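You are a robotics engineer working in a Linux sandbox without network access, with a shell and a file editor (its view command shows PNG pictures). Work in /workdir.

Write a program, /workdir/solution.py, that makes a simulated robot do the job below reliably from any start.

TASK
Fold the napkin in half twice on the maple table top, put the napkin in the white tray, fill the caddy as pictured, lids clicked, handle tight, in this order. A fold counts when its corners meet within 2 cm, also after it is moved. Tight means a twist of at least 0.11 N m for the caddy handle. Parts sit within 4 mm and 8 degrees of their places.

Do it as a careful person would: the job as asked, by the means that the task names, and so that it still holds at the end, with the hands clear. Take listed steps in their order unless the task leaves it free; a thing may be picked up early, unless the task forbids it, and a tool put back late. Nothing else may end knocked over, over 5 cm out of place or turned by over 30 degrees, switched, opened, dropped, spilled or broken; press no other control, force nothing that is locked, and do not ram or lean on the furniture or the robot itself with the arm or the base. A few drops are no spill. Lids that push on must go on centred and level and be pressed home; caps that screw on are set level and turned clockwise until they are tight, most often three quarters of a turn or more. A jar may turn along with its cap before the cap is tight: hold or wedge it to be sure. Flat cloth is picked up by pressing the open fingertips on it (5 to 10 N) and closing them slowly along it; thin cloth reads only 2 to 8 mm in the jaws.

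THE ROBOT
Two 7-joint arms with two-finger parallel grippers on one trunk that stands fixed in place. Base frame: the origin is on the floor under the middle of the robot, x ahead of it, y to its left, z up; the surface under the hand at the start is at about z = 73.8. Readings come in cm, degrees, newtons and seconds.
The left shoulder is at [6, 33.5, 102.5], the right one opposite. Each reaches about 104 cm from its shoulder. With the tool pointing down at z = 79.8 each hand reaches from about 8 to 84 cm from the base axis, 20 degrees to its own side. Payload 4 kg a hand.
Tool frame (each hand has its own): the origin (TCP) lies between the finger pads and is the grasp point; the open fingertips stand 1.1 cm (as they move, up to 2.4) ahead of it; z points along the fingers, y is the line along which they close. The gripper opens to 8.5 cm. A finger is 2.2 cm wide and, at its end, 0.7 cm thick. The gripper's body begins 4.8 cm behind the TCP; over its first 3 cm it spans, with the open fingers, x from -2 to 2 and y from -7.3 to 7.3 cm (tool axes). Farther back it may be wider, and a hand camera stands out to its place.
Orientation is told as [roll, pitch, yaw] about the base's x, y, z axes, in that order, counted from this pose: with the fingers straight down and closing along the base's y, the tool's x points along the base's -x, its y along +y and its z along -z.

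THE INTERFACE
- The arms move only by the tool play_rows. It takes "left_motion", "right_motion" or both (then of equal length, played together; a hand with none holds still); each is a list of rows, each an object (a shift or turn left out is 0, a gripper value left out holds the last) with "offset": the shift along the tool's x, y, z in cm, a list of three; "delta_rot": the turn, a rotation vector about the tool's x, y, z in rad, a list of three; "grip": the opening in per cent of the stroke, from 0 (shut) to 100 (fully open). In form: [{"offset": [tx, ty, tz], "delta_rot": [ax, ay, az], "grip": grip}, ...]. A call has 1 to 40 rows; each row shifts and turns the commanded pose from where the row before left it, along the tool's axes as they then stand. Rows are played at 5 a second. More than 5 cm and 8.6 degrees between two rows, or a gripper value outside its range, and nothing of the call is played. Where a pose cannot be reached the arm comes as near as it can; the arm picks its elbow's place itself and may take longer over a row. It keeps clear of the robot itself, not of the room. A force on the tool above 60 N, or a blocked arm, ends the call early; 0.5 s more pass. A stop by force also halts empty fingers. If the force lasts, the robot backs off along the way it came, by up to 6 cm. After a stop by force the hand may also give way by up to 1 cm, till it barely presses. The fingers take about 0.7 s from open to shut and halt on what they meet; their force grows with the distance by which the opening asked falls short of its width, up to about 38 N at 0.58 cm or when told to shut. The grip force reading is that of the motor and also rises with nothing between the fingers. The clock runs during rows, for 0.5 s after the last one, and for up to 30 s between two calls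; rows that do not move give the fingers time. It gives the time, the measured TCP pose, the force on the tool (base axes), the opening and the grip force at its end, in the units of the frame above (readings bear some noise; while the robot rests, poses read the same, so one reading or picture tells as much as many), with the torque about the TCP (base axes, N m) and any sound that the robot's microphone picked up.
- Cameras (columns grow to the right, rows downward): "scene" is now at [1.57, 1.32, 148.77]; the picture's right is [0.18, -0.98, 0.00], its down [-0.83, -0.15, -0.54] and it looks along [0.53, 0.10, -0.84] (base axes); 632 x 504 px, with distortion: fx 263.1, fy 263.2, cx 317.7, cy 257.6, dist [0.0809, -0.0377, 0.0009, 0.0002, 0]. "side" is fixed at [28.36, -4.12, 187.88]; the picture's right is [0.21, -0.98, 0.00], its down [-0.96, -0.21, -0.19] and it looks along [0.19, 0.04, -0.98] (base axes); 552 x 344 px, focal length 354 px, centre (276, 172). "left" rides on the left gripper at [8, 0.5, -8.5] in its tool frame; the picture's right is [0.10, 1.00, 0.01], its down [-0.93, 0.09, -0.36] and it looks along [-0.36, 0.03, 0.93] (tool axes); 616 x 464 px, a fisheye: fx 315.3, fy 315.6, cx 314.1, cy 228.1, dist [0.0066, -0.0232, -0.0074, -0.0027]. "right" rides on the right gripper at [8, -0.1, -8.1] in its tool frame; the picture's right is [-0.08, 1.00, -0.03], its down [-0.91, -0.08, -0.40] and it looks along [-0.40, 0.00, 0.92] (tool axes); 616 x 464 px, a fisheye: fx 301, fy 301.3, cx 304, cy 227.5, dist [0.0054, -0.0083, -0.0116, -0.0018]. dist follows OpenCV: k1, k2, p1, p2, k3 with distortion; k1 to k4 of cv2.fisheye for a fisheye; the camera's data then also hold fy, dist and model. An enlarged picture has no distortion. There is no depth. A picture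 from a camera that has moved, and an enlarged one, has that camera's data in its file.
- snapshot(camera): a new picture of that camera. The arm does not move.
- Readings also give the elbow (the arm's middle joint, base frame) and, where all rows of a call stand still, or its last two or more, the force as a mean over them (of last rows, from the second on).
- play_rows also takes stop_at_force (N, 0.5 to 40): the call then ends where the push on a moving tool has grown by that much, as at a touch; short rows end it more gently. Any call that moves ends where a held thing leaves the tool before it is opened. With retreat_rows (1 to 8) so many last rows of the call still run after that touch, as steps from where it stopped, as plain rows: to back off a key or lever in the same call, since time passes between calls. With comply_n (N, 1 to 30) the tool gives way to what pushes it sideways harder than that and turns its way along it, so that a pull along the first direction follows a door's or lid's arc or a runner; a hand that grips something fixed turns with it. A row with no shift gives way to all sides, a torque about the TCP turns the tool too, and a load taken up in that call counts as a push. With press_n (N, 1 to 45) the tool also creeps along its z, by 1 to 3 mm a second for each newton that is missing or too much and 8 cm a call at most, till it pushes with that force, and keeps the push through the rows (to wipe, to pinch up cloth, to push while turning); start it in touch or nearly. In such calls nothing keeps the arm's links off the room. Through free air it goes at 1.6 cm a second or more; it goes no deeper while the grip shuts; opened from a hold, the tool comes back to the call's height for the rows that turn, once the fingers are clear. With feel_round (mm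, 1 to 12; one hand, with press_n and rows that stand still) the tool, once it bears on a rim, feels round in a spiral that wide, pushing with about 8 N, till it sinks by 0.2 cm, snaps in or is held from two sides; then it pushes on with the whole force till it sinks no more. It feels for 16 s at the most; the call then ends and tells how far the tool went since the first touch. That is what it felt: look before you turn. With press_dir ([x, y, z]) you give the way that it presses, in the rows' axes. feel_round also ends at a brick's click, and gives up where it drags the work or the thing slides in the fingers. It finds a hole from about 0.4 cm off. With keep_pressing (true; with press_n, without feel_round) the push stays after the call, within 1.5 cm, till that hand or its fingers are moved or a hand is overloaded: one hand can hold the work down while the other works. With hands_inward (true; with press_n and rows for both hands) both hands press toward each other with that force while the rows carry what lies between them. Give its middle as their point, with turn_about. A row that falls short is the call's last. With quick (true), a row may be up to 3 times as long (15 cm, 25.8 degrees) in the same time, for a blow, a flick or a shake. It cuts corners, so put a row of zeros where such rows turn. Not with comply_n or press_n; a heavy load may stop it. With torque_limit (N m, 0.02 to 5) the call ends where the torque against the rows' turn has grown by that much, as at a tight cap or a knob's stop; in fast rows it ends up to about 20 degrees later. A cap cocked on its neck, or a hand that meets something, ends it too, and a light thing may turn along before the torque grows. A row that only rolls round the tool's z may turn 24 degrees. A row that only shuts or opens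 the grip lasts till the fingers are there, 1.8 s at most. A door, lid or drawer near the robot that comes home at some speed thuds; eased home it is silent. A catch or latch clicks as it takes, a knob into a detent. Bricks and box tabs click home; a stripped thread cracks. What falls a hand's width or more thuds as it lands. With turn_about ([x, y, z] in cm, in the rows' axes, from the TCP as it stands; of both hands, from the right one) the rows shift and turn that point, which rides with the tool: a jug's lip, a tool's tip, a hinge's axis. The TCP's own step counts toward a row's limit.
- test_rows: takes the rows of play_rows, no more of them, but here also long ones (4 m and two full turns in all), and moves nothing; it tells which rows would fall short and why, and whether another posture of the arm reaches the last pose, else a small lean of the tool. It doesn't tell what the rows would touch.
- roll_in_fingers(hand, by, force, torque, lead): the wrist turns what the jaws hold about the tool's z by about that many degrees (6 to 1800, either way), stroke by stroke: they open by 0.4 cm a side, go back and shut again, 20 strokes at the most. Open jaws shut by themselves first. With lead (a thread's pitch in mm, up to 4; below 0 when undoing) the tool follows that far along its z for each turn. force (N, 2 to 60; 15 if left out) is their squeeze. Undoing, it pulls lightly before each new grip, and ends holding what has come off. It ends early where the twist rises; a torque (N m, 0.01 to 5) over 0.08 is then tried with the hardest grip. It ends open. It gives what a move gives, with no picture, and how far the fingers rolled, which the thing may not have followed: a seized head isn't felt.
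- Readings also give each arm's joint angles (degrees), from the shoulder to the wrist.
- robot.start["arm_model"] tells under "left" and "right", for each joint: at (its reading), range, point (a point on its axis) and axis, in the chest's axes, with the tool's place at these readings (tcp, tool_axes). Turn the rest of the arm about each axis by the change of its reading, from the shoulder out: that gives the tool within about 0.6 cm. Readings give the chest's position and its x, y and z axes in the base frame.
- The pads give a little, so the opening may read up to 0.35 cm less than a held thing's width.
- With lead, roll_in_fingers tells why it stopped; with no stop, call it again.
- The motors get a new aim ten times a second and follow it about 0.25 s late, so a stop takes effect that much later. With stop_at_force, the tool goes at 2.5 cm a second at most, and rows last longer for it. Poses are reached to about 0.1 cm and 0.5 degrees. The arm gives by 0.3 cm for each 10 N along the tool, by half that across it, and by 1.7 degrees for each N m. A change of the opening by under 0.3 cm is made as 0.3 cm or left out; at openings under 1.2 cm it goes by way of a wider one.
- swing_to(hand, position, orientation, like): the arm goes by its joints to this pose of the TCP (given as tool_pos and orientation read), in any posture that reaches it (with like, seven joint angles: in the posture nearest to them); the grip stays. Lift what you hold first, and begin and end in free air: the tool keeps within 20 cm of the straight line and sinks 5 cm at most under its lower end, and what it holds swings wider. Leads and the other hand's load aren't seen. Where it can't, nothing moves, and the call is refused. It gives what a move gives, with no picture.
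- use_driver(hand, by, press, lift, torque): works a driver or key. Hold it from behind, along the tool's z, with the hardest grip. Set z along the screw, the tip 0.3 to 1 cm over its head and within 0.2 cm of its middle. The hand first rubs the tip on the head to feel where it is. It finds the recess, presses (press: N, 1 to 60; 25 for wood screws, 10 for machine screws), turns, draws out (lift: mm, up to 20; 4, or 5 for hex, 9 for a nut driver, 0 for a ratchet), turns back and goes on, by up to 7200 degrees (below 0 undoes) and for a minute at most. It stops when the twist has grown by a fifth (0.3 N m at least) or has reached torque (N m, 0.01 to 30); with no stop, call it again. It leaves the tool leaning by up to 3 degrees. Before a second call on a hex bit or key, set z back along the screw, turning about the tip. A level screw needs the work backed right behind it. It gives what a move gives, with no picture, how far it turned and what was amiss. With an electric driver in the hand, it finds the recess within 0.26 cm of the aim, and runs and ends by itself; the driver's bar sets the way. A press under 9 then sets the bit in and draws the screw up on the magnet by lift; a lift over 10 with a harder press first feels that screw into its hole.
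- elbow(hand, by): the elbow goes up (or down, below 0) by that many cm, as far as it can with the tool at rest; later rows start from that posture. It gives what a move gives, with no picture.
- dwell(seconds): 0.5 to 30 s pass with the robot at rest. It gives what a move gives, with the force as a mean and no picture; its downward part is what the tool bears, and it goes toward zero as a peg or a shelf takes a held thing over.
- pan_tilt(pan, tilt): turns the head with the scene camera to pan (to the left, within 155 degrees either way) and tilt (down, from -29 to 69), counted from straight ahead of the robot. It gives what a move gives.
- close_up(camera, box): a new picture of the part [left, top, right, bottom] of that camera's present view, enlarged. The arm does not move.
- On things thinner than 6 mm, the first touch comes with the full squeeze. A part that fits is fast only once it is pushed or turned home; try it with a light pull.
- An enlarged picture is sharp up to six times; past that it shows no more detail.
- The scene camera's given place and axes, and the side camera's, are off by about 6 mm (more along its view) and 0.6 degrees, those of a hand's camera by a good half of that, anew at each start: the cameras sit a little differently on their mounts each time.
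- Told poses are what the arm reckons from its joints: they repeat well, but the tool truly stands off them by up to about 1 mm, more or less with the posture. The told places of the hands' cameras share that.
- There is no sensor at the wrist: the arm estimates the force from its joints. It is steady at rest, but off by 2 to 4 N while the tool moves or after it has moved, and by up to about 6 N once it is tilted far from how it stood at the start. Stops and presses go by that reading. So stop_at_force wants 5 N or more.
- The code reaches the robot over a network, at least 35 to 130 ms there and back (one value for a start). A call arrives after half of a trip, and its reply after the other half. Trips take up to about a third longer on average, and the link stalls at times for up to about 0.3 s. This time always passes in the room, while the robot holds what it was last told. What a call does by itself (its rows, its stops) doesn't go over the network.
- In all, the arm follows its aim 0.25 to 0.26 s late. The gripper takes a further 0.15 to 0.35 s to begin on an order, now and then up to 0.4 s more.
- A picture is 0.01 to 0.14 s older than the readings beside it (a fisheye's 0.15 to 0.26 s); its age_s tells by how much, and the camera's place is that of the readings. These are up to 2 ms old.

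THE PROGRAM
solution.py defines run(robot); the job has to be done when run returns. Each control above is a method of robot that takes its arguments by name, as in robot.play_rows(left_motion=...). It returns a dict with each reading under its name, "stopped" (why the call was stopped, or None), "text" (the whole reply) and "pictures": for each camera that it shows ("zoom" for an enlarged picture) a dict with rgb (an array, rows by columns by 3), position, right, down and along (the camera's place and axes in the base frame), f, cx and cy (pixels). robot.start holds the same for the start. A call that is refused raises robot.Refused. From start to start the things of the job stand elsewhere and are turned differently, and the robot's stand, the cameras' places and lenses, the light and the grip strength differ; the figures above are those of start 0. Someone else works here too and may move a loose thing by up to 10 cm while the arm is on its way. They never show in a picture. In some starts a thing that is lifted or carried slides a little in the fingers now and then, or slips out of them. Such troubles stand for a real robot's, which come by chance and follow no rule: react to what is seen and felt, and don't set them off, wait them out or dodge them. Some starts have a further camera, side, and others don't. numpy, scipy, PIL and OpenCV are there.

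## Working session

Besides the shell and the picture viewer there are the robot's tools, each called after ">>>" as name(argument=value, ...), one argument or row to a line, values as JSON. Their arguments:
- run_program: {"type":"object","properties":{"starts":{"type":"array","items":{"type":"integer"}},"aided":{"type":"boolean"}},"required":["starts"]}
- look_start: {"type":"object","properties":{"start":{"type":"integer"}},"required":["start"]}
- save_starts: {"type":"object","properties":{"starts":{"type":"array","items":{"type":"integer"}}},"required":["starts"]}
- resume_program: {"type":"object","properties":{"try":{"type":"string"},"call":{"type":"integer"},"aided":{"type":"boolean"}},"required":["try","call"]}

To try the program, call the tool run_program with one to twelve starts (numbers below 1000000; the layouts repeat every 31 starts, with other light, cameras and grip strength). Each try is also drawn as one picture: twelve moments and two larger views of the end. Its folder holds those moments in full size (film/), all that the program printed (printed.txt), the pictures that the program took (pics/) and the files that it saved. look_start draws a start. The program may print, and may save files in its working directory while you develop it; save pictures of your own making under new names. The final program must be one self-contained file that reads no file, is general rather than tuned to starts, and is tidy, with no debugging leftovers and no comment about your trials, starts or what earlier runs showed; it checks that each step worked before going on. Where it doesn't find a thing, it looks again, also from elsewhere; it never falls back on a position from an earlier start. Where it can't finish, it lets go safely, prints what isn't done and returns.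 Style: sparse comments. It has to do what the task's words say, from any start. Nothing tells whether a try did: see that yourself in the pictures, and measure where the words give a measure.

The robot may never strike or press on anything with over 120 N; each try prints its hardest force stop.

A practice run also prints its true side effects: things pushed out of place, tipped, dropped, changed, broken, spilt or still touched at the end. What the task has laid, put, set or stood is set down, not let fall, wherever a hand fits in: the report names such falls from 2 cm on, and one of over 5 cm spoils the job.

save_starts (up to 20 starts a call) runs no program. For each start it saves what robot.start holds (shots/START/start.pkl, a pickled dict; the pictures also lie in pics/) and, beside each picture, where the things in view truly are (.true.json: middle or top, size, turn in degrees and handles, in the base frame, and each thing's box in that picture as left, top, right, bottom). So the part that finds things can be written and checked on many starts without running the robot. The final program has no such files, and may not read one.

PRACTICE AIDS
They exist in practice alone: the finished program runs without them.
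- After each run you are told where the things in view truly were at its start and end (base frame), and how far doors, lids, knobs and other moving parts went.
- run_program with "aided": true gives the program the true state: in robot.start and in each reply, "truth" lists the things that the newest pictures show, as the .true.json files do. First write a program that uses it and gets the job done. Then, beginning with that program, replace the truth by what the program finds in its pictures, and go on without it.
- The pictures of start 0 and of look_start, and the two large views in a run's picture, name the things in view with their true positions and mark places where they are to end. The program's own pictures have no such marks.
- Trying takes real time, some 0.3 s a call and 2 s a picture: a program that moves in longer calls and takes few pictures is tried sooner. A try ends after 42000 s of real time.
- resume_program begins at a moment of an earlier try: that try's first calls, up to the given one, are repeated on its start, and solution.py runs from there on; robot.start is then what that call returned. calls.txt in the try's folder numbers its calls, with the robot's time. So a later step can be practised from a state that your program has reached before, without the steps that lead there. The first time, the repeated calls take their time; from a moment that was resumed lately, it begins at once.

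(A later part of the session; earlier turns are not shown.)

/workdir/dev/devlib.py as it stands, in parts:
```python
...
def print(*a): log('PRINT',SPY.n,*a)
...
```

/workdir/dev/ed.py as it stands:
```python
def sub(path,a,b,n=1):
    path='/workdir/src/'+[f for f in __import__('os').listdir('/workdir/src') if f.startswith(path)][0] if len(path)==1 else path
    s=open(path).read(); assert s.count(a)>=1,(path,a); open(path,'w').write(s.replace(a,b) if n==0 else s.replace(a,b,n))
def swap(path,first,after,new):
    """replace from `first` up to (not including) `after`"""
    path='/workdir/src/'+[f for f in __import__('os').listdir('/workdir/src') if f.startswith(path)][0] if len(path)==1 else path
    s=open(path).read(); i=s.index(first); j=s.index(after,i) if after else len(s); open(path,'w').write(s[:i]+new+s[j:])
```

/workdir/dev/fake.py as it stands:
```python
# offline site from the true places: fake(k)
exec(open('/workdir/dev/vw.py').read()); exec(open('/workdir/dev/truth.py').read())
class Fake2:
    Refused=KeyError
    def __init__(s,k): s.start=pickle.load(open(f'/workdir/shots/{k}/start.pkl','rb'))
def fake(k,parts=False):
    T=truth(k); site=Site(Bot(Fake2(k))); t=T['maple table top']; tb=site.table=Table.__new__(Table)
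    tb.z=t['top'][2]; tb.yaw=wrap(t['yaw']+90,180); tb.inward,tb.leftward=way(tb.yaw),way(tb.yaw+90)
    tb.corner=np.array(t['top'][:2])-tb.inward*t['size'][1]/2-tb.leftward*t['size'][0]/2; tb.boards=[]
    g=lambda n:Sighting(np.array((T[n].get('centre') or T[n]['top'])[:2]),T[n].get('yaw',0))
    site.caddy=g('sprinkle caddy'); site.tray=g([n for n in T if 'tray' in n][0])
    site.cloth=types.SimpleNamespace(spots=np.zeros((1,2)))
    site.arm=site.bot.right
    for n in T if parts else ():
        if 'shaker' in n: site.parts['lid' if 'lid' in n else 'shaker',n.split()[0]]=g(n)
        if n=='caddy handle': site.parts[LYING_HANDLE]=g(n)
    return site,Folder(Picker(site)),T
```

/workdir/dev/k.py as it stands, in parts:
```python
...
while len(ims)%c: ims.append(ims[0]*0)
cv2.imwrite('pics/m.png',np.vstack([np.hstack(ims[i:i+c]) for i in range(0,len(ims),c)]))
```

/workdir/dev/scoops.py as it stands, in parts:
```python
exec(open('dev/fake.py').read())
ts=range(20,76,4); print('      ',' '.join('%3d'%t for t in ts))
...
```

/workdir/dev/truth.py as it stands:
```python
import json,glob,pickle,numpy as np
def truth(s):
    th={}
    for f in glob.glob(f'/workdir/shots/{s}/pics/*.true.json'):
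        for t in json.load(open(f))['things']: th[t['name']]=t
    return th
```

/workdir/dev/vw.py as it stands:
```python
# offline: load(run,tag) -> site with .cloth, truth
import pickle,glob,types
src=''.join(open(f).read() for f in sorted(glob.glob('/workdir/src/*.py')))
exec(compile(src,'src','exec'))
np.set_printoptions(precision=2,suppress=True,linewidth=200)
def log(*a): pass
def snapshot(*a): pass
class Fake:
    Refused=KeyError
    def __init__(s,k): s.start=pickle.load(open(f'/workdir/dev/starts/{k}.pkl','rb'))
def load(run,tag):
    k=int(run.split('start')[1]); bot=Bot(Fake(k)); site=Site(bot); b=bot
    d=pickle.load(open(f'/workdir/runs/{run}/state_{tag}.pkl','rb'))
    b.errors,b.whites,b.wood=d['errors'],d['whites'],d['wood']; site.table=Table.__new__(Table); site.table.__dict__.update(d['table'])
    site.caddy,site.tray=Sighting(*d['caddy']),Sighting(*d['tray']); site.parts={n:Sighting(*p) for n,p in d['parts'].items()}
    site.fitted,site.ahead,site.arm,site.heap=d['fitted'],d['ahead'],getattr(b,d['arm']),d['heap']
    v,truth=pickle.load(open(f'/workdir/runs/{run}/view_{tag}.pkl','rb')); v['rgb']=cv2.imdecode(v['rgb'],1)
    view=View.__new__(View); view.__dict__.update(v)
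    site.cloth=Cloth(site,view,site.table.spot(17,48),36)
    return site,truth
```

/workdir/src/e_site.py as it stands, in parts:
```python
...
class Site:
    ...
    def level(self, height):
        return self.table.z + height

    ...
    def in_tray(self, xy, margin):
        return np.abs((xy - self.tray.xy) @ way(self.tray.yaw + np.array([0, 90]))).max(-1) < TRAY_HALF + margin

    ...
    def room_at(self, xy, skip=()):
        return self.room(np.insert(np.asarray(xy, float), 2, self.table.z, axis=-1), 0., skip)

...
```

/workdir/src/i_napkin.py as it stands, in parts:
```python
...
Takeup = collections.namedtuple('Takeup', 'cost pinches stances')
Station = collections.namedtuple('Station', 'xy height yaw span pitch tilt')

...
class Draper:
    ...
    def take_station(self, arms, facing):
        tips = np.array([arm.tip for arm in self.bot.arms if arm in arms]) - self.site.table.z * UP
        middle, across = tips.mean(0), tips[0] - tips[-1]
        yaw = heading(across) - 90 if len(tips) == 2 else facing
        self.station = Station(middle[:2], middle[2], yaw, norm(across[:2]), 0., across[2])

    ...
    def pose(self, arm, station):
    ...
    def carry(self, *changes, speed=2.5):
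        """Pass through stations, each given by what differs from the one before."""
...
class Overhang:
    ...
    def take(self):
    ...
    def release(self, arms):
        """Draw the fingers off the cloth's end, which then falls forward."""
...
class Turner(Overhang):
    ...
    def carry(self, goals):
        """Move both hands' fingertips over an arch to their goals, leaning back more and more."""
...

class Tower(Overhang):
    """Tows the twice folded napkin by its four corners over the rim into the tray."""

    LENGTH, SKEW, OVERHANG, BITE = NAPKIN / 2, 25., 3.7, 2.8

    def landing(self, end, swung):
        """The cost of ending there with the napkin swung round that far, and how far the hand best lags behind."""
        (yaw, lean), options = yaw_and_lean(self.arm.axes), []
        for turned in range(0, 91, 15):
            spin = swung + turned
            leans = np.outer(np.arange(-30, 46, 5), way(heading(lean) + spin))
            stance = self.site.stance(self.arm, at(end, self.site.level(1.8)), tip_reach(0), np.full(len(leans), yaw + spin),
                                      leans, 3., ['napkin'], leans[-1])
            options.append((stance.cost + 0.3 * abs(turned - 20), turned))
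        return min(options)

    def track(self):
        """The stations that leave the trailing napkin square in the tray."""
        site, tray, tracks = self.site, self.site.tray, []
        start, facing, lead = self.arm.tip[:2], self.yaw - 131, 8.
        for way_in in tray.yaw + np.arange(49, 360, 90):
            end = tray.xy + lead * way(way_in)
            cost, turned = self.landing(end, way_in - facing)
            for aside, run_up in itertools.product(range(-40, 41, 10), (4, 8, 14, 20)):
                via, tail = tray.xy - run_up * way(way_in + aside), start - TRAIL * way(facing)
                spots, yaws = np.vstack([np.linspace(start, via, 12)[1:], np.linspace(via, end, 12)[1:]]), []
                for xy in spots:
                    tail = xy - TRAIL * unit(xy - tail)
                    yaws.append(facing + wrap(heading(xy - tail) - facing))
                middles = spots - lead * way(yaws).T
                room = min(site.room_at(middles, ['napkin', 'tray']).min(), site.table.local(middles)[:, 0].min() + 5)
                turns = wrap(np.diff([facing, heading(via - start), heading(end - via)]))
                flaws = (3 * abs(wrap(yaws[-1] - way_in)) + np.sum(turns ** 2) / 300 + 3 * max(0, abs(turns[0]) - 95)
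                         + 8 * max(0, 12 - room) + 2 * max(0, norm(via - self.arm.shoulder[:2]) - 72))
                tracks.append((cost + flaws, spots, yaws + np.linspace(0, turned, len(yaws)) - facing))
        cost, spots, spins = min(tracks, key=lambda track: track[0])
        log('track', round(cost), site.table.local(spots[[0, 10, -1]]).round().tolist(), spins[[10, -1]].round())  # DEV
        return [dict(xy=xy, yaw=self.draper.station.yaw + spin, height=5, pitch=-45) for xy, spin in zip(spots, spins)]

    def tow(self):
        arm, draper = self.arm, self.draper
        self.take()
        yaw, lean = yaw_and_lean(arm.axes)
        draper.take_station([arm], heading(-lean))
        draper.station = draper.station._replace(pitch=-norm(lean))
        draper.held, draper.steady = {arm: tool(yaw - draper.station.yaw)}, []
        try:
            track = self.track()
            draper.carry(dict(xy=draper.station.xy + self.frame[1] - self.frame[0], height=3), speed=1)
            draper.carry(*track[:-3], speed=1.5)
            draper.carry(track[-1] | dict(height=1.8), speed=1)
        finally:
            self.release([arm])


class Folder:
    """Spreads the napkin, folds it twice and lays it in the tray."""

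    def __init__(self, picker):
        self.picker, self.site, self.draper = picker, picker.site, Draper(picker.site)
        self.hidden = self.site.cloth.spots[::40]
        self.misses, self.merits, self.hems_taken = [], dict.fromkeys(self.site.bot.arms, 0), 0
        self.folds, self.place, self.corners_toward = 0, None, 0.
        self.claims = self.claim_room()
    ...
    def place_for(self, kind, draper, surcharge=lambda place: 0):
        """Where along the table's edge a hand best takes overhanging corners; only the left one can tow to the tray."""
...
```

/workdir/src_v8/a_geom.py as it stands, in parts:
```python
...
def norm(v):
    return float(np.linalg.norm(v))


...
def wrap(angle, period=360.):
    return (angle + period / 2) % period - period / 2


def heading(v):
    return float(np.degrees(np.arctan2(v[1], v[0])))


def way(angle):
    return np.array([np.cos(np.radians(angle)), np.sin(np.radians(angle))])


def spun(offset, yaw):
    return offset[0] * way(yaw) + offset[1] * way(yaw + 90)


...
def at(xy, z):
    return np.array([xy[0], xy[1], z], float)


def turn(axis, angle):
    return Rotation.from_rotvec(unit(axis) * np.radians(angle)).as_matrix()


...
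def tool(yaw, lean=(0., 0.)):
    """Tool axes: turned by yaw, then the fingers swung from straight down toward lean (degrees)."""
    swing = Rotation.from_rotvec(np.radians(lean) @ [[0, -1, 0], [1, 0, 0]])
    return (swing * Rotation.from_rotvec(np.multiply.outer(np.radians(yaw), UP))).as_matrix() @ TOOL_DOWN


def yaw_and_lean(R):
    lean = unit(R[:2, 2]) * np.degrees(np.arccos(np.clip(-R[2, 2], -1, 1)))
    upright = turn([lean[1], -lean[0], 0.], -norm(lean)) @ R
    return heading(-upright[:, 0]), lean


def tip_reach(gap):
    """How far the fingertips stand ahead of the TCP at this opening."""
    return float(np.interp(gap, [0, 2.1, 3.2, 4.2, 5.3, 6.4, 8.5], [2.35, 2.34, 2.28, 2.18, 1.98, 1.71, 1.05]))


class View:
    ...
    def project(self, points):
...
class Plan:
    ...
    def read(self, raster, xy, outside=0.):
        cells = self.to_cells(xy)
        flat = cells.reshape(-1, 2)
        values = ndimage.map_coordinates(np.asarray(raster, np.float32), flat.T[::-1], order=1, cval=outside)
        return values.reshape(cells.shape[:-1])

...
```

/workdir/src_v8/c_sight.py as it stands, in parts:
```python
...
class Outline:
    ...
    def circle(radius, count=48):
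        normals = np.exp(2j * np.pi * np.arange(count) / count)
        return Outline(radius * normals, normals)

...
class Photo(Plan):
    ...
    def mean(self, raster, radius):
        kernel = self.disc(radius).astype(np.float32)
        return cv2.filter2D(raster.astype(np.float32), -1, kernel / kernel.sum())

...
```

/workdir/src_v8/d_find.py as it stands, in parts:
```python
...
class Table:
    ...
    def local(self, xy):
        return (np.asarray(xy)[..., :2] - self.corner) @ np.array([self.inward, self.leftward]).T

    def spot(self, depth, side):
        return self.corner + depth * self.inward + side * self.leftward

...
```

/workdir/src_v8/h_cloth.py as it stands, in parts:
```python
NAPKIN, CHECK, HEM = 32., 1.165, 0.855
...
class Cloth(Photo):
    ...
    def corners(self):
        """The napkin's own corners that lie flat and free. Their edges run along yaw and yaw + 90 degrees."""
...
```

```bash
cd /workdir && cp -r src src_v9 && cat > /tmp/e.py <<'E'
exec(open('dev/ed.py').read())
swap('i','class Tower(Overhang):','class Folder:','''class Tower(Overhang):
    """Tows the twice folded napkin by its four corners over the rim into the tray.

    It follows like a trailer whose axle lies a little behind its middle.
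    """

    LENGTH, SKEW, OVERHANG, BITE = NAPKIN / 2, 25., 3.7, 2.8
    MIDDLE, AXLE = 11.3, 16.

    def bends(self, first, last, way_in):
        """The corners' places and headings along two arcs of these radii and the line that joins them, or None."""
        facing = self.yaw - 135
        hubs = self.corner - spun((self.AXLE, first), facing), self.site.tray.xy - spun((self.AXLE - self.MIDDLE, last), way_in)
        slant = (last - first) / norm(hubs[1] - hubs[0])
        if abs(slant) > 1:
            return None
        straight = facing - (facing - heading(hubs[1] - hubs[0]) - np.degrees(np.arcsin(slant))) % 360
        yaws = np.linspace(facing, straight, 9), np.linspace(straight, straight - (straight - way_in) % np.copysign(360, last), 9)
        arcs = [hub + spun((self.AXLE, radius), arc).T for hub, radius, arc in zip(hubs, (first, last), yaws)]
        spots = np.vstack(arcs)
        walked = np.r_[0, np.cumsum(np.linalg.norm(np.diff(spots, axis=0), axis=1))]
        steps = np.linspace(0, walked[-1], int(walked[-1] / 2))
        return np.array([np.interp(steps, walked, values) for values in (*spots.T, np.hstack(yaws))]).T

    def outlines(self, poses):
        """Points round the napkin at each pose; the first four lie on its leading edges."""
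        offsets = self.MIDDLE * np.array([(-1, 1), (-1, -1), (-0.6, 0.6), (-0.6, -0.6), (-1.5, 0.5), (-1.5, -0.5), (-2, 0), (0, 0)])
        return np.stack([poses[:, :2] + spun(offset, poses[:, 2]).T for offset in offsets], 1)

    def snags(self, poses):
        """A cost for edges that would tuck under: they may meet nothing but the tray, and that only after the corners."""
        site, outlines = self.site, self.outlines(poses)
        outside = np.cumsum(site.in_tray(poses[:, :2], -0.5)) == 0
        room = min(site.room_at(outlines, ['napkin', 'tray']).min(), site.room_at(outlines[outside, :4], ['napkin']).min(initial=9))
        overhang = -site.table.local(outlines)[..., 0].min()
        return 40 * max(0, 1.5 - room) + 4 * max(0, 4 - room) + 8 * max(0, overhang - 4)

    def landing(self, grip, pose):
        """The cost of holding the corners at a pose, and how far the hand then best lags behind their turn."""
        (yaw, lean), options = yaw_and_lean(grip), []
        tip = at(pose[:2] - 3 * way(pose[2]), self.site.level(1.8))
        for lag in range(0, 91, 30):
            spin = pose[2] - self.yaw + 135 + lag
            leans = np.outer(np.arange(-35, 46, 10), way(heading(lean) + spin))
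            stance = self.site.stance(self.arm, tip, tip_reach(0), np.full(len(leans), yaw + spin), leans, 3., ['napkin'], leans[-1])
            options.append((stance.cost + 0.5 * lag, lag))
        return min(options)

    @functools.cached_property
    def track(self):
        tracks, grip = [], self.stance().axes
        for way_in in self.site.tray.yaw + np.arange(45, 360, 90):
            strain, lag = self.landing(grip, at(self.site.tray.xy + self.MIDDLE * way(way_in), way_in))
            for first, last in itertools.product((1, 4, 8), (-22, -14, 14, 22)):
                poses = self.bends(first, last, way_in)
                if poses is not None:
                    turning = np.abs(np.diff(poses[:, 2])).sum()
                    tracks.append(Track(strain + 0.2 * turning + 10 / first + 200 / abs(last) + self.snags(poses), poses, lag))
        return min(tracks, key=lambda track: track.cost)

    def cost(self):
        return super().cost() + self.track.cost

    def claims(self):
        return np.vstack([super().claims()] + [(*xy, self.site.table.z, 2.) for xy in np.vstack(self.outlines(self.track.poses))])

    def tow(self):
        arm, draper, (_, poses, lag) = self.arm, self.draper, self.track
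        self.take()
        yaw, lean = yaw_and_lean(arm.axes)
        draper.take_station([arm], heading(-lean))
        draper.station = draper.station._replace(pitch=-norm(lean))
        draper.held, draper.steady = {arm: tool(yaw - draper.station.yaw)}, []
        spins = poses[:, 2] - poses[0, 2]
        spots = poses[:, :2] + spun(arm.tip[:2] - self.corner, spins).T
        raised = np.minimum(1, np.cumsum(self.site.in_tray(spots, 7.)) / 2)
        yaws = draper.station.yaw + spins + lag * np.cumsum(raised) / raised.sum()
        stations = [dict(xy=xy, yaw=yaw, height=1.3 + 2.7 * up, pitch=15 * up - 60) for xy, yaw, up in zip(spots, yaws, raised)]
        log('track', round(_), lag, self.site.table.local(spots[[0, len(spots) // 2, -1]]).round().tolist(), spins[[len(spots) // 2, -1]].round())  # DEV
        try:
            draper.carry(*stations[:-2], stations[-1] | dict(height=1.8), speed=1.2)
        finally:
            self.release([arm])


''')
sub('i',"Station = collections","Track = collections.namedtuple('Track', 'cost poses lag')\nStation = collections")
E
python3 /tmp/e.py; cat > dev/tr.py <<'E'
exec(open('dev/fake.py').read()); import time
ims=[]
for k in range(31):
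    site,F,T=fake(k,False); tb=site.table; t0=time.time(); p=F.place_for(Tower,F.draper); tr=p.track
    print(k,'t',round(tb.local(p.corner)[1]),'scoop',round(p.cost()-tr.cost),'track',round(tr.cost),'snag',round(p.snags(tr.poses)),'lag',tr.lag,'len',2*len(tr.poses),'in',round(wrap(tr.poses[-1,2]-tb.yaw)),'%.1fs'%(time.time()-t0),end=' | ' if k%2==0 else '\n')
    im=np.full((150,225,3),255,np.uint8); px=lambda q:(np.array([100,52])-tb.local(q)[...,::-1])*2.5
    pl=lambda q,c,cl=True:cv2.polylines(im,[px(np.array(q)).astype(np.int32)],cl,c)
    for s,h in((site.tray,10.75),(site.caddy,6.5)): pl([s.xy+spun((h,h),s.yaw+a) for a in range(0,360,90)],(0,0,0))
    pl([tb.spot(0,0),tb.spot(0,100)],(0,0,0))
    for o in p.outlines(tr.poses)[::-1][::4]: pl(o[[7,0,6,1]],(255,150,0))
    pl(tr.poses[:,:2],(0,0,255),False); cv2.putText(im,str(k),(3,14),0,.5,(0,0,0)); ims.append(im)
ims+= [ims[0]*0]*5
cv2.imwrite('pics/m.png',np.vstack([np.hstack(ims[i:i+6]) for i in range(0,36,6)]))
E
python3 dev/tr.py
```

```text
0 t 31 scoop 15 track 55 snag 0 lag 0 len 68 in 87 2.0s | 1 t 40 scoop 8 track 62 snag 1 lag 0 len 52 in 45 2.2s
2 t 40 scoop 9 track 70 snag 0 lag 0 len 74 in 96 2.1s | 3 t 29 scoop 9 track 66 snag 0 lag 0 len 76 in 121 2.1s
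4 t 43 scoop 8 track 54 snag 0 lag 0 len 52 in 52 2.2s | 5 t 26 scoop 13 track 55 snag 0 lag 0 len 70 in 49 2.1s
6 t 34 scoop 8 track 64 snag 0 lag 0 len 64 in 55 2.0s | 7 t 28 scoop 10 track 63 snag 2 lag 0 len 76 in 81 1.9s
8 t 27 scoop 13 track 65 snag 10 lag 0 len 70 in 106 2.1s | 9 t 34 scoop 8 track 53 snag 0 lag 0 len 64 in 81 2.0s
10 t 46 scoop 8 track 79 snag 15 lag 0 len 52 in 49 2.0s | 11 t 31 scoop 9 track 60 snag 0 lag 0 len 72 in 109 2.1s
12 t 47 scoop 34 track 59 snag 0 lag 0 len 48 in 38 2.1s | 13 t 41 scoop 8 track 73 snag 0 lag 0 len 74 in 113 2.0s
14 t 43 scoop 8 track 82 snag 0 lag 0 len 60 in 39 1.8s | 15 t 47 scoop 8 track 80 snag 0 lag 0 len 60 in 30 1.9s
16 t 34 scoop 9 track 58 snag 0 lag 0 len 66 in 59 1.9s | 17 t 32 scoop 10 track 54 snag 0 lag 0 len 60 in 54 2.1s
18 t 43 scoop 8 track 69 snag 0 lag 0 len 60 in 56 1.9s | 19 t 44 scoop 7 track 68 snag 0 lag 0 len 54 in 61 2.2s
20 t 43 scoop 8 track 56 snag 0 lag 0 len 52 in 69 2.1s | 21 t 29 scoop 15 track 67 snag 6 lag 0 len 72 in 41 2.0s
22 t 48 scoop 51 track 61 snag 0 lag 0 len 60 in 57 1.9s | 23 t 29 scoop 14 track 63 snag 3 lag 0 len 72 in 34 2.0s
24 t 46 scoop 11 track 76 snag 0 lag 0 len 58 in 29 2.1s | 25 t 41 scoop 8 track 70 snag 0 lag 0 len 68 in 120 2.1s
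26 t 41 scoop 8 track 67 snag 0 lag 0 len 54 in 42 2.1s | 27 t 50 scoop 28 track 79 snag 14 lag 0 len 54 in 28 2.2s
28 t 32 scoop 8 track 86 snag 0 lag 0 len 84 in 97 2.1s | 29 t 59 scoop 50 track 67 snag 4 lag 0 len 54 in 16 2.0s
30 t 52 scoop 83 track 67 snag 3 lag 0 len 54 in 66 1.9s | 
```

View /workdir/pics/m.png

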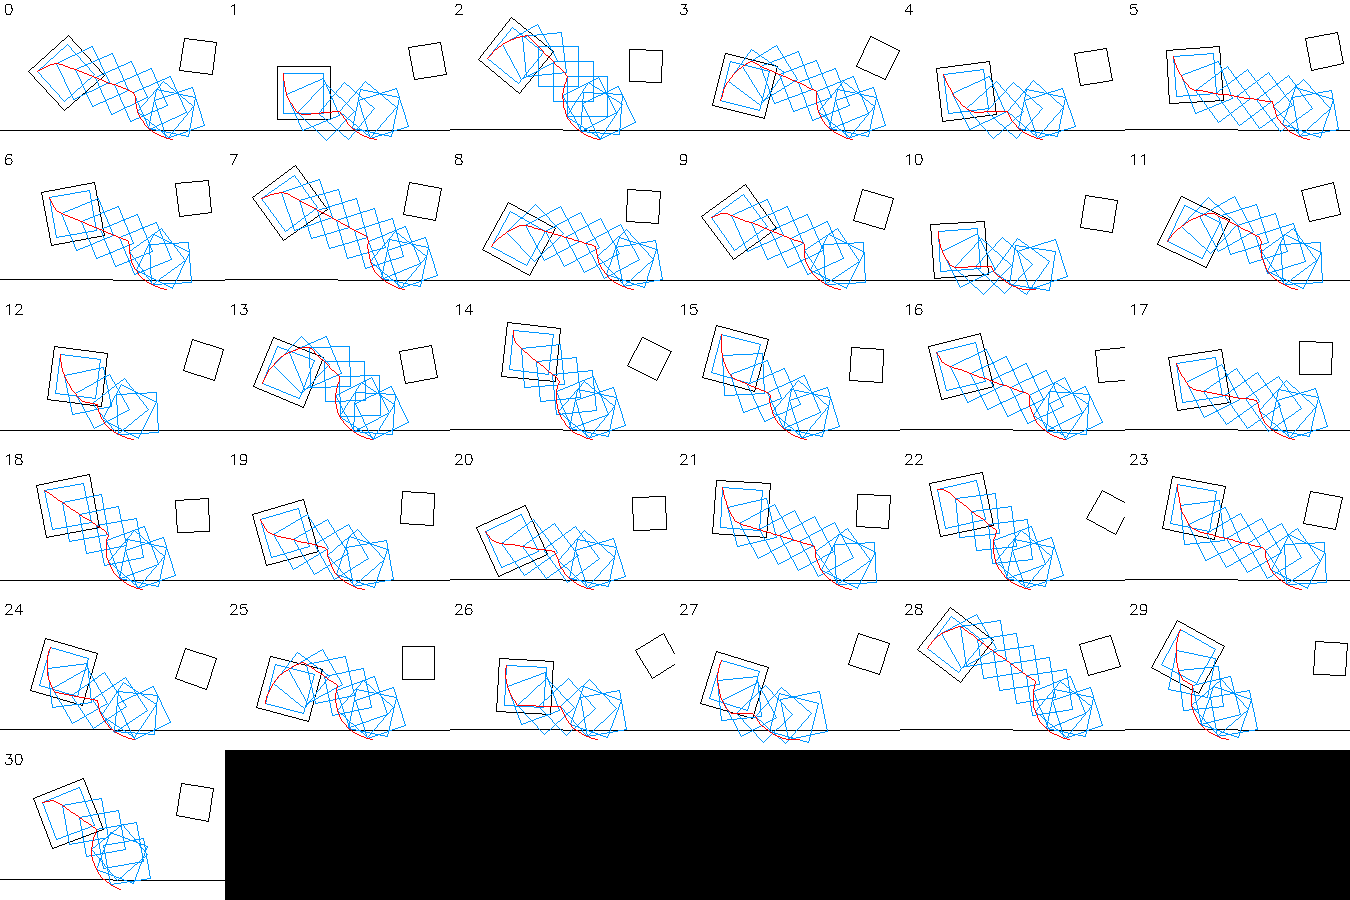

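```bash
cd /workdir && cat > /tmp/e.py <<'E'
exec(open('dev/ed.py').read())
sub('i',"""                    turning = np.abs(np.diff(poses[:, 2])).sum()
                    tracks.append(Track(strain + 0.2 * turning + 10 / first + 200 / abs(last) + self.snags(poses), poses, lag))""",
"""                    effort = 1.5 * len(poses) + 0.2 * np.abs(np.diff(poses[:, 2])).sum() + 10 / first + 200 / abs(last)
                    tracks.append(Track(strain + effort + self.snags(poses), poses, lag))""")
E
python3 /tmp/e.py; grep -B1 -H "^packet" runs/*/log.txt | grep -v "^--" | sed -E 's/runs.//; s/.log.txt.//; s/call [0-9]+ //; s/ [-0-9.]+,[-0-9.]+,[-0-9.]+//g; s/\[\[.*\]\]//' | paste - - | sed -E 's/\t[0-9]+_start[0-9]+packet//' | awk '{print}' | cut -c1-120 | tail -70
```

```text
078_start25NAP 10 0.49 near [1.5 2.8 2.8 1.5] spread 33.2  [ 33.56  16.69 536.11]
078_start25NAP 11 0.49 near [1.5 2.7 2.7 1.5] spread 33.4  [ 33.7   16.7  535.21]
078_start25NAP 19 0.51 near [0.7 0.7 0.4 0.4] spread 32.0  [ 32.63  16.63 537.88]
078_start25NAP 20 0.51 near [0.7 0.7 0.4 0.4] spread 32.0  [ 32.62  16.61 537.7 ]
078_start25NAP 21 0.51 near [0.7 0.7 0.4 0.4] spread 32.1  [ 32.71  16.54 535.66]
080_start14NAP 8 0.51 near [1.4 1.4 1.8 1.8] spread 33.1  [ 33.11  17.08 559.33]
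080_start14NAP 10 0.26 near [0.2 0.2 0.6 1.3] spread 1.5  [ 16.5   16.82 274.54]
080_start14NAP 11 0.27 near [0.7 0.7 0.7 1.5] spread 1.7  [ 17.18  17.28 286.29]
080_start14NAP 12 0.27 near [0.6 0.6 0.6 1.3] spread 1.5  [ 17.27  17.02 285.34]
080_start14NAP 13 0.27 near [0.3 0.3 0.3 0.3] spread 1.1  [ 15.74  16.56 241.4 ]
083_start17NAP 8 0.5 near [1.2 2.4 2.4 1.2] spread 33.5  [ 33.65  16.72 551.23]
083_start29NAP 6 0.52 near [2.3 1.8 1.8 2.3] spread 33.7  [ 33.62  16.34 535.43]
087_start10NAP 22 0.5  [ 32.17  16.27 518.92]
088_start10NAP 23 0.49 near [4.3 4.3 3.5 3.5] spread 30.0  [ 29.57  18.   547.83]
089_start29NAP 12 0.51 near [2.8 5.4 5.4 2.8] spread 31.6  [ 31.12  17.26 550.28]
101_start29NAP 13 0.5 near [1.3 0.8 0.8 1.3] spread 31.2  [ 31.99  16.27 522.88]
101_start29NAP 14 0.5 near [1.2 0.8 0.8 1.2] spread 31.3  [ 32.04  16.45 525.96]
101_start29NAP 15 0.51 near [0.9 0.7 0.7 0.9] spread 31.1  [ 31.82  16.57 529.63]
101_start29NAP 16 0.51 near [0.9 0.7 0.7 0.9] spread 31.4  [ 31.89  16.56 532.12]
101_start29NAP 18 0.27 near [0.5 0.6 0.4 0.4] spread 1.1  [ 16.66  16.57 274.97]
102_start23NAP 9 0.51 near [0.4 0.4 0.4 0.4] spread 31.3  [ 32.09  16.35 529.11]
102_start23NAP 10 0.51 near [0.4 0.4 0.4 0.4] spread 32.2  [ 32.84  16.3  530.28]
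102_start23NAP 11 0.5 near [0.4 0.4 0.4 0.4] spread 32.5  [ 33.1   16.23 527.65]
102_start23NAP 13 0.27 near [1.1 0.3 0.3 1.5] spread 2.1  [ 16.69  16.76 275.4 ]
102_start23NAP 14 0.27 near [1.2 0.4 0.4 1.4] spread 2.1  [ 17.12  16.71 280.51]
102_start23NAP 15 0.27 near [1.2 0.4 0.4 1.5] spread 2.1  [ 17.14  16.65 277.13]
102_start23NAP 16 0.27 near [1.1 0.5 0.5 1.6] spread 2.2  [ 17.11  16.61 275.96]
102_start23NAP 17 0.27 near [1.2 0.4 0.4 1.5] spread 2.3  [ 17.06  16.63 275.44]
102_start23NAP 18 0.27 near [1.2 0.5 0.5 1.5] spread 2.3  [ 17.11  16.62 274.72]
102_start8NAP 9 0.52 near [2.3 2.3 1.7 1.7] spread 31.4  [ 32.02  17.32 558.79]
102_start8NAP 10 0.52 near [2.2 2.2 1.7 1.7] spread 32.0  [ 32.57  17.3  562.75]
102_start8NAP 12 0.27 near [2.4 2.4 5.2 3. ] spread 8.6  [ 17.6   18.47 301.86]
103_start12NAP 10 0.5 near [1.6 1.6 0.2 0.2] spread 31.0  [ 31.93  16.54 533.84]
103_start12NAP 11 0.5 near [1.3 1.3 0.1 0.1] spread 31.1  [ 31.92  16.63 536.11]
103_start12NAP 13 0.26 near [0.5 0.6 0.2 0.2] spread 0.8  [ 16.35  16.95 276.95]
103_start12NAP 14 0.26 near [0.7 0.7 0.1 0.1] spread 0.8  [ 16.44  16.88 274.52]
103_start12NAP 15 0.26 near [0.6 0.6 0.2 0.2] spread 0.8  [ 16.46  16.89 275.38]
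103_start12NAP 16 0.26 near [0.6 0.6 0.2 0.2] spread 0.8  [ 16.47  16.89 275.38]
103_start12NAP 17 0.26 near [0.6 0.6 0.2 0.2] spread 0.8  [ 16.48  16.89 275.38]
103_start12NAP 18 0.26 near [0.6 0.6 0.2 0.2] spread 0.8  [ 16.46  16.89 275.47]
103_start12NAP 19 0.26 near [0.6 0.6 0.2 0.2] spread 0.8  [ 16.45  16.89 275.56]
103_start17NAP 10 0.5 near [1.4 0.7 0.7 1.4] spread 31.1  [ 32.21  16.33 527.94]
103_start17NAP 12 0.27 near [0.6 0.7 0.7 0.6] spread 1.1  [ 16.47  17.16 280.48]
103_start17NAP 13 0.27 near [0.5 0.7 0.7 0.5] spread 1.2  [ 17.38  16.75 281.83]
103_start17NAP 14 0.27 near [0.5 0.7 0.7 0.5] spread 1.2  [ 17.38  16.75 281.83]
103_start17NAP 15 0.27 near [0.5 0.7 0.7 0.5] spread 1.2  [ 17.38  16.75 281.83]
103_start17NAP 16 0.27 near [0.5 0.7 0.7 0.5] spread 1.2  [ 17.38  16.75 281.79]
103_start17NAP 17 0.27 near [0.5 0.7 0.7 0.5] spread 1.2  [ 17.41  16.77 281.88]
103_start17NAP 18 0.27 near [0.5 0.7 0.7 0.5] spread 1.2  [ 17.38  16.75 281.86]
103_start17NAP 19 0.27 near [0.5 0.7 0.7 0.5] spread 1.2  [ 17.41  16.75 281.79]
103_start17NAP 20 0.27 near [0.5 0.7 0.7 0.5] spread 1.2  [ 17.41  16.76 281.88]
103_start17NAP 21 0.27 near [0.5 0.7 0.7 0.5] spread 1.2  [ 17.41  16.77 281.88]
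103_start17NAP 22 0.27 near [0.5 0.7 0.7 0.5] spread 1.2  [ 17.38  16.75 281.81]
103_start3NAP 11 0.49 near [0.8 0.8 0.9 0.9] spread 30.7  [ 31.64  16.85 534.4 ]
103_start3NAP 12 0.49 near [0.9 0.9 1.  1. ] spread 30.9  [ 31.75  16.9  537.59]
103_start3NAP 14 0.26  [ 16.8   16.8  278.19]
103_start3NAP 15 0.26  [ 16.99  16.8  277.78]
103_start3NAP 16 0.26  [ 17.01  16.82 278.46]
103_start3NAP 17 0.26  [ 17.05  16.82 278.84]
103_start3NAP 18 0.26  [ 17.1   16.82 278.75]
103_start3NAP 19 0.26  [ 17.05  16.83 278.66]
103_start3NAP 20 0.26  [ 17.09  16.83 278.89]
103_start3NAP 21 0.26  [ 17.09  16.79 278.68]
103_start3NAP 22 0.26  [ 17.09  16.8  278.73]
103_start3NAP 23 0.26  [ 17.09  16.79 278.64]
107_start29NAP 14 0.5 near [1.1 0.8 0.8 1.1] spread 31.1  [ 31.95  16.48 529.31]
107_start29NAP 15 0.5 near [0.8 0.8 0.8 0.8] spread 31.1  [ 31.85  16.58 530.62]
107_start29NAP 17 0.26 near [0.6 0.8 0.8 0.6] spread 1.6  [ 16.57  16.59 273.08]
107_start29NAP 18 0.27 near [0.8 0.7 0.7 0.8] spread 1.8  [ 16.39  16.58 271.48]
107_start29NAP 19 0.16 near [0.7 0.7 0.7 0.7] spread 2.2  [  9.57  19.85 136.22]
```

```bash
cd /workdir && grep -h -E "^packet" runs/103_start3/log.txt | sed -n 3,4p; grep -h "^packet" runs/102_start23/log.txt | sed -n 4,5p;  grep -h "^packet" runs/103_start17/log.txt | sed -n 2,3p; grep -h "^packet" runs/103_start12/log.txt | sed -n 3p; cat > dev/z2.py <<'E'
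# z2.py r run:tag ... : views centred on the cloth
import sys
exec(open('dev/vw.py').read())
ims=[]; r=sys.argv[1]
for a in sys.argv[2:]:
    run,tag=a.split(':'); site,tr=load(run,int(tag)); v=site.cloth.view; tb=site.table
    p=at(site.cloth.spots.mean(0),tb.z); c=v.project(p); k=norm(v.project(p+at(tb.leftward,0))-c)*float(r)
    M=np.array([[190/k,0,190-c[0]*190/k],[0,190/k,165-c[1]*190/k]]); im=cv2.warpAffine(v.rgb,M,(380,330),flags=cv2.INTER_CUBIC)
    for i,q in enumerate(tr['own_corners'] if tr else []):
        x=(M@np.r_[v.project(q),1]).astype(int); cv2.circle(im,tuple(x.tolist()),2,(255,0,0),-1)
    ims.append(im); print(a,[(tb.local(q.xy).round(1).tolist(),round(q.score,2)) for q in site.cloth.corners])
while len(ims)%4 and len(ims)>4: ims.append(ims[0]*0)
cv2.imwrite('pics/m.png',np.vstack([np.hstack(ims[i:i+4]) for i in range(0,len(ims),4)])[:,:,::-1])
E
python3 dev/z2.py 14 103_start3:14 102_start23:13 102_start23:15 103_start17:13 103_start12:13 107_start29:17 102_start8:12 080_start14:13
```

```text
packet [[3.0, 61.0], [0.9, 44.4]] [ 16.8   16.8  278.19]
packet [[-2.2, 48.7], [-0.1, 31.8]] [ 16.99  16.8  277.78]
packet [[0.4, 47.1], [2.1, 30.5]] [ 16.69  16.76 275.4 ]
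packet [[-2.2, 69.9], [0.8, 53.1]] [ 17.12  16.71 280.51]
packet [[0.1, 37.8], [0.9, 21.3]] [ 16.47  17.16 280.48]
packet [[-2.6, 44.3], [1.9, 27.5]] [ 17.38  16.75 281.83]
packet [[2.6, 59.0], [0.7, 42.8]] [ 16.35  16.95 276.95]
103_start3:14 []
102_start23:13 [([17.0, 48.9], 0.9), ([1.0, 47.2], 0.75)]
102_start23:15 [([13.8, 73.4], 0.84), ([-1.7, 70.4], 0.75)]
103_start17:13 [([-2.0, 44.4], 0.86), ([13.7, 47.5], 0.82)]
103_start12:13 [([17.1, 40.7], 0.86), ([0.9, 42.8], 0.79), ([2.8, 58.5], 0.77)]
107_start29:17 [([17.5, 43.8], 0.9), ([1.3, 42.5], 0.86)]
102_start8:12 [([6.9, 24.1], 0.73)]Traceback (most recent call last):
  File "/workdir/dev/z2.py", line 6, in <module>
    run,tag=a.split(':'); site,tr=load(run,int(tag)); v=site.cloth.view; tb=site.table
                                  ~~~~^^^^^^^^^^^^^^
  File "<string>", line 17, in load
FileNotFoundError: [Errno 2] No such file or directory: '/workdir/runs/080_start14/view_13.pkl'
```

View /workdir/pics/m.png

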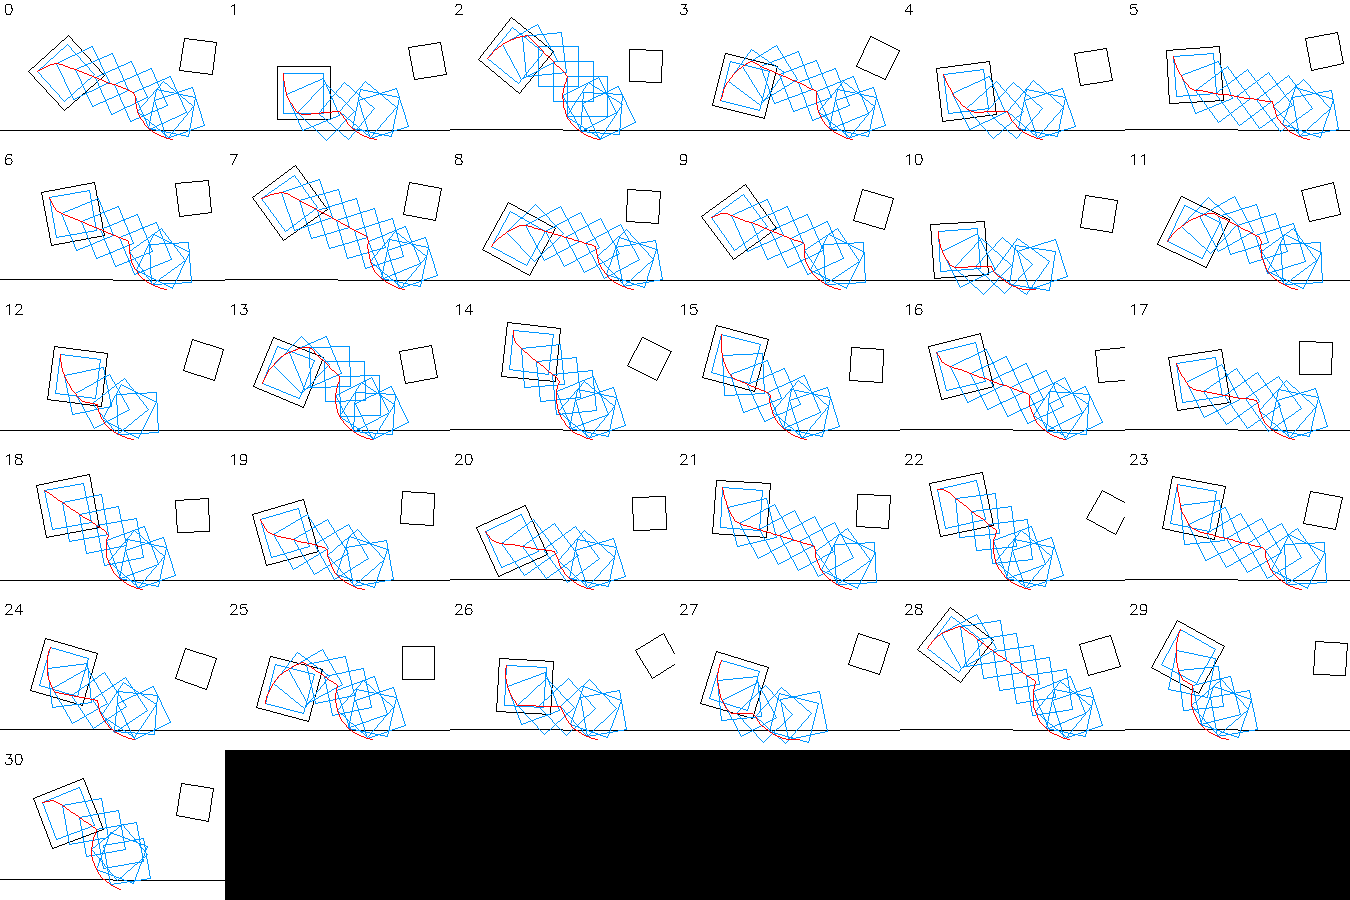

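```bash
cd /workdir && python3 dev/z2.py 14 103_start3:14 102_start23:13 102_start23:15 103_start17:13 103_start12:13 107_start29:17 102_start8:12 101_start29:18 >/dev/null
```

```text
(no output)
```

View /workdir/pics/m.png

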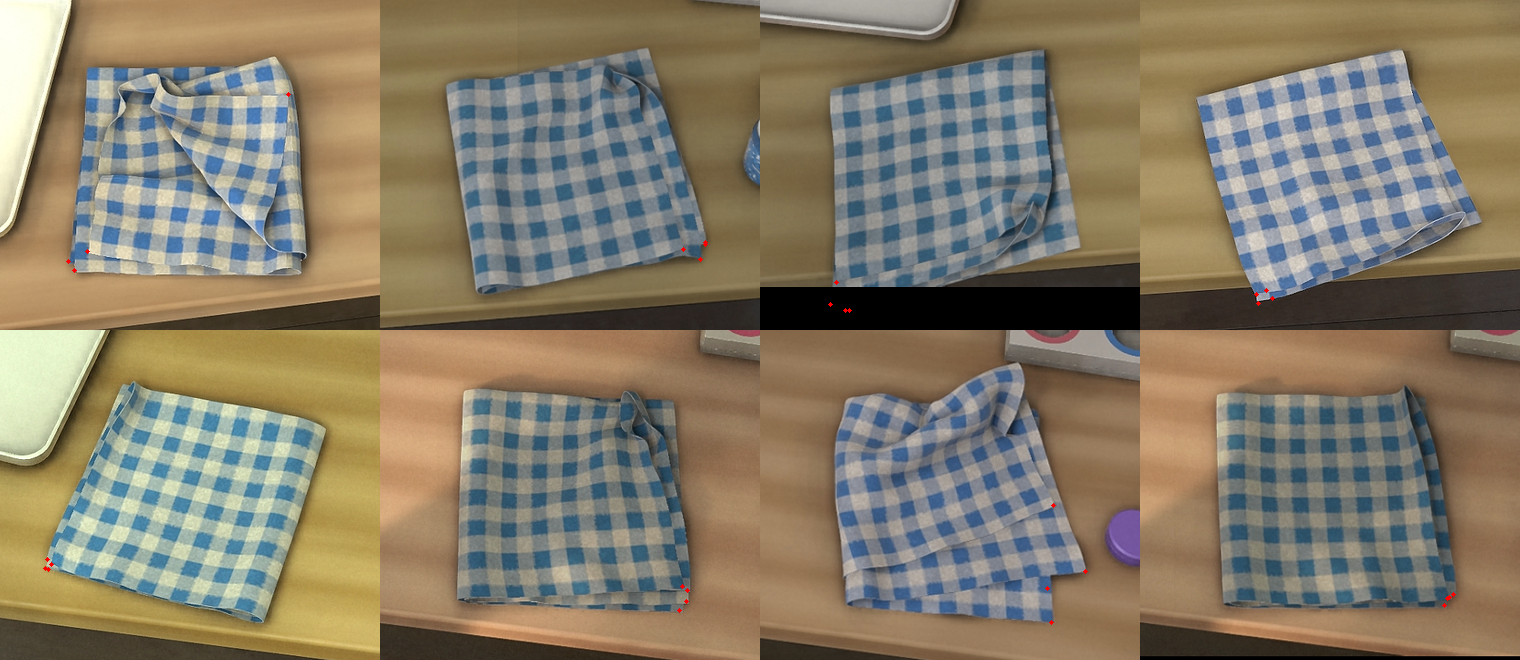

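```bash
cd /workdir && for r in 101_start29 102_start23 103_start12 103_start17 103_start3 107_start29; do echo == $r; grep -v "^  #" runs/$r/log.txt | grep -B3 -A6 -m1 "taken" | grep -v -E "^(slide|pull|arc|place)" | cut -c1-110;  grep -B2 -m1 "taken" runs/$r/log.txt | head -1 | cut -c1-110; done; sed -n 75,100p src/a_geom.py; grep -n "def tip_reach" -A4 src/*.py
```

```text
== 101_start29
== 102_start23
== 103_start12
== 103_start17
== 103_start3
== 107_start29
NAP 15 call 191 0.5 -2.3,57.3,-1.0 2.0,26.7,0.0 2.8,26.6,0.1 -1.7,57.3,-0.4 near [0.8 0.8 0.8 0.8] spread 31.1
packet [[-3.1, 57.3], [2.0, 25.9]] [ 31.85  16.58 530.62]
  beneath -0.2,57.3,2.4 2.0,26.7,0.0 2.8,26.6,0.1 -0.5,57.3,2.8 g 6.0 6.0 call 197
  taken -0.9,55.2,0.7: -0.9,57.7,1.6 2.0,26.7,0.0 2.8,26.6,0.1 -0.8,57.8,1.7 g 0.2 6.0 call 199
NAP 16 call 205 0.47 -0.7,57.8,1.7 2.5,27.1,0.0 3.4,26.8,0.1 -0.7,57.9,1.8 near [0.1 1.  1.  0.1] spread 31.4
  over 3.7,28.8,4.0 2.4,27.1,0.0 3.2,26.6,0.1 3.9,28.9,3.8 g 0.2 0.28 call 207
NAP 17 call 213 0.26 3.8,26.9,0.6 2.3,27.1,0.1 2.9,26.6,0.2 3.7,26.5,0.2 near [0.6 0.8 0.8 0.6] spread 1.6
packet [[0.9, 42.6], [2.2, 26.0]] [ 16.57  16.59 273.08]
  #198 play_rows  r4.8 t364.8 L [23.32, 18.3, 76.31] [70.2, 0.1, -177.5] F[-1.2, -1.4, -1.5] g0.2 j[-93, 110, 
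    return heading(-upright[:, 0]), lean


def tip_reach(gap):
    """How far the fingertips stand ahead of the TCP at this opening."""
    return float(np.interp(gap, [0, 2.1, 3.2, 4.2, 5.3, 6.4, 8.5], [2.35, 2.34, 2.28, 2.18, 1.98, 1.71, 1.05]))


class View:
    """A picture with its camera model."""

    def __init__(self, picture):
        self.rgb = np.ascontiguousarray(picture['rgb'])
        self.eye = np.array(picture['position'], float)
        u, _, vt = np.linalg.svd(np.array([picture['right'], picture['down'], picture['along']], float))
        self.axes = u @ vt
        self.focal = np.array([picture['f'], picture.get('fy', picture['f'])], float)
        self.centre = np.array([picture['cx'], picture['cy']], float) - 0.5
        self.model = picture.get('model')
        self.dist = picture.get('dist')
        self.size = np.array(self.rgb.shape[1::-1])
        self.white = self.wood = 0j

    def remounted(self, error, frame):
        """The same picture from a camera shifted (cm) and turned (degrees) along the rows of frame."""
        view = copy.copy(self)
src/a_geom.py:78:def tip_reach(gap):
src/a_geom.py-79-    """How far the fingertips stand ahead of the TCP at this opening."""
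src/a_geom.py-80-    return float(np.interp(gap, [0, 2.1, 3.2, 4.2, 5.3, 6.4, 8.5], [2.35, 2.34, 2.28, 2.18, 1.98, 1.71, 1.05]))
src/a_geom.py-81-
src/a_geom.py-82-
```

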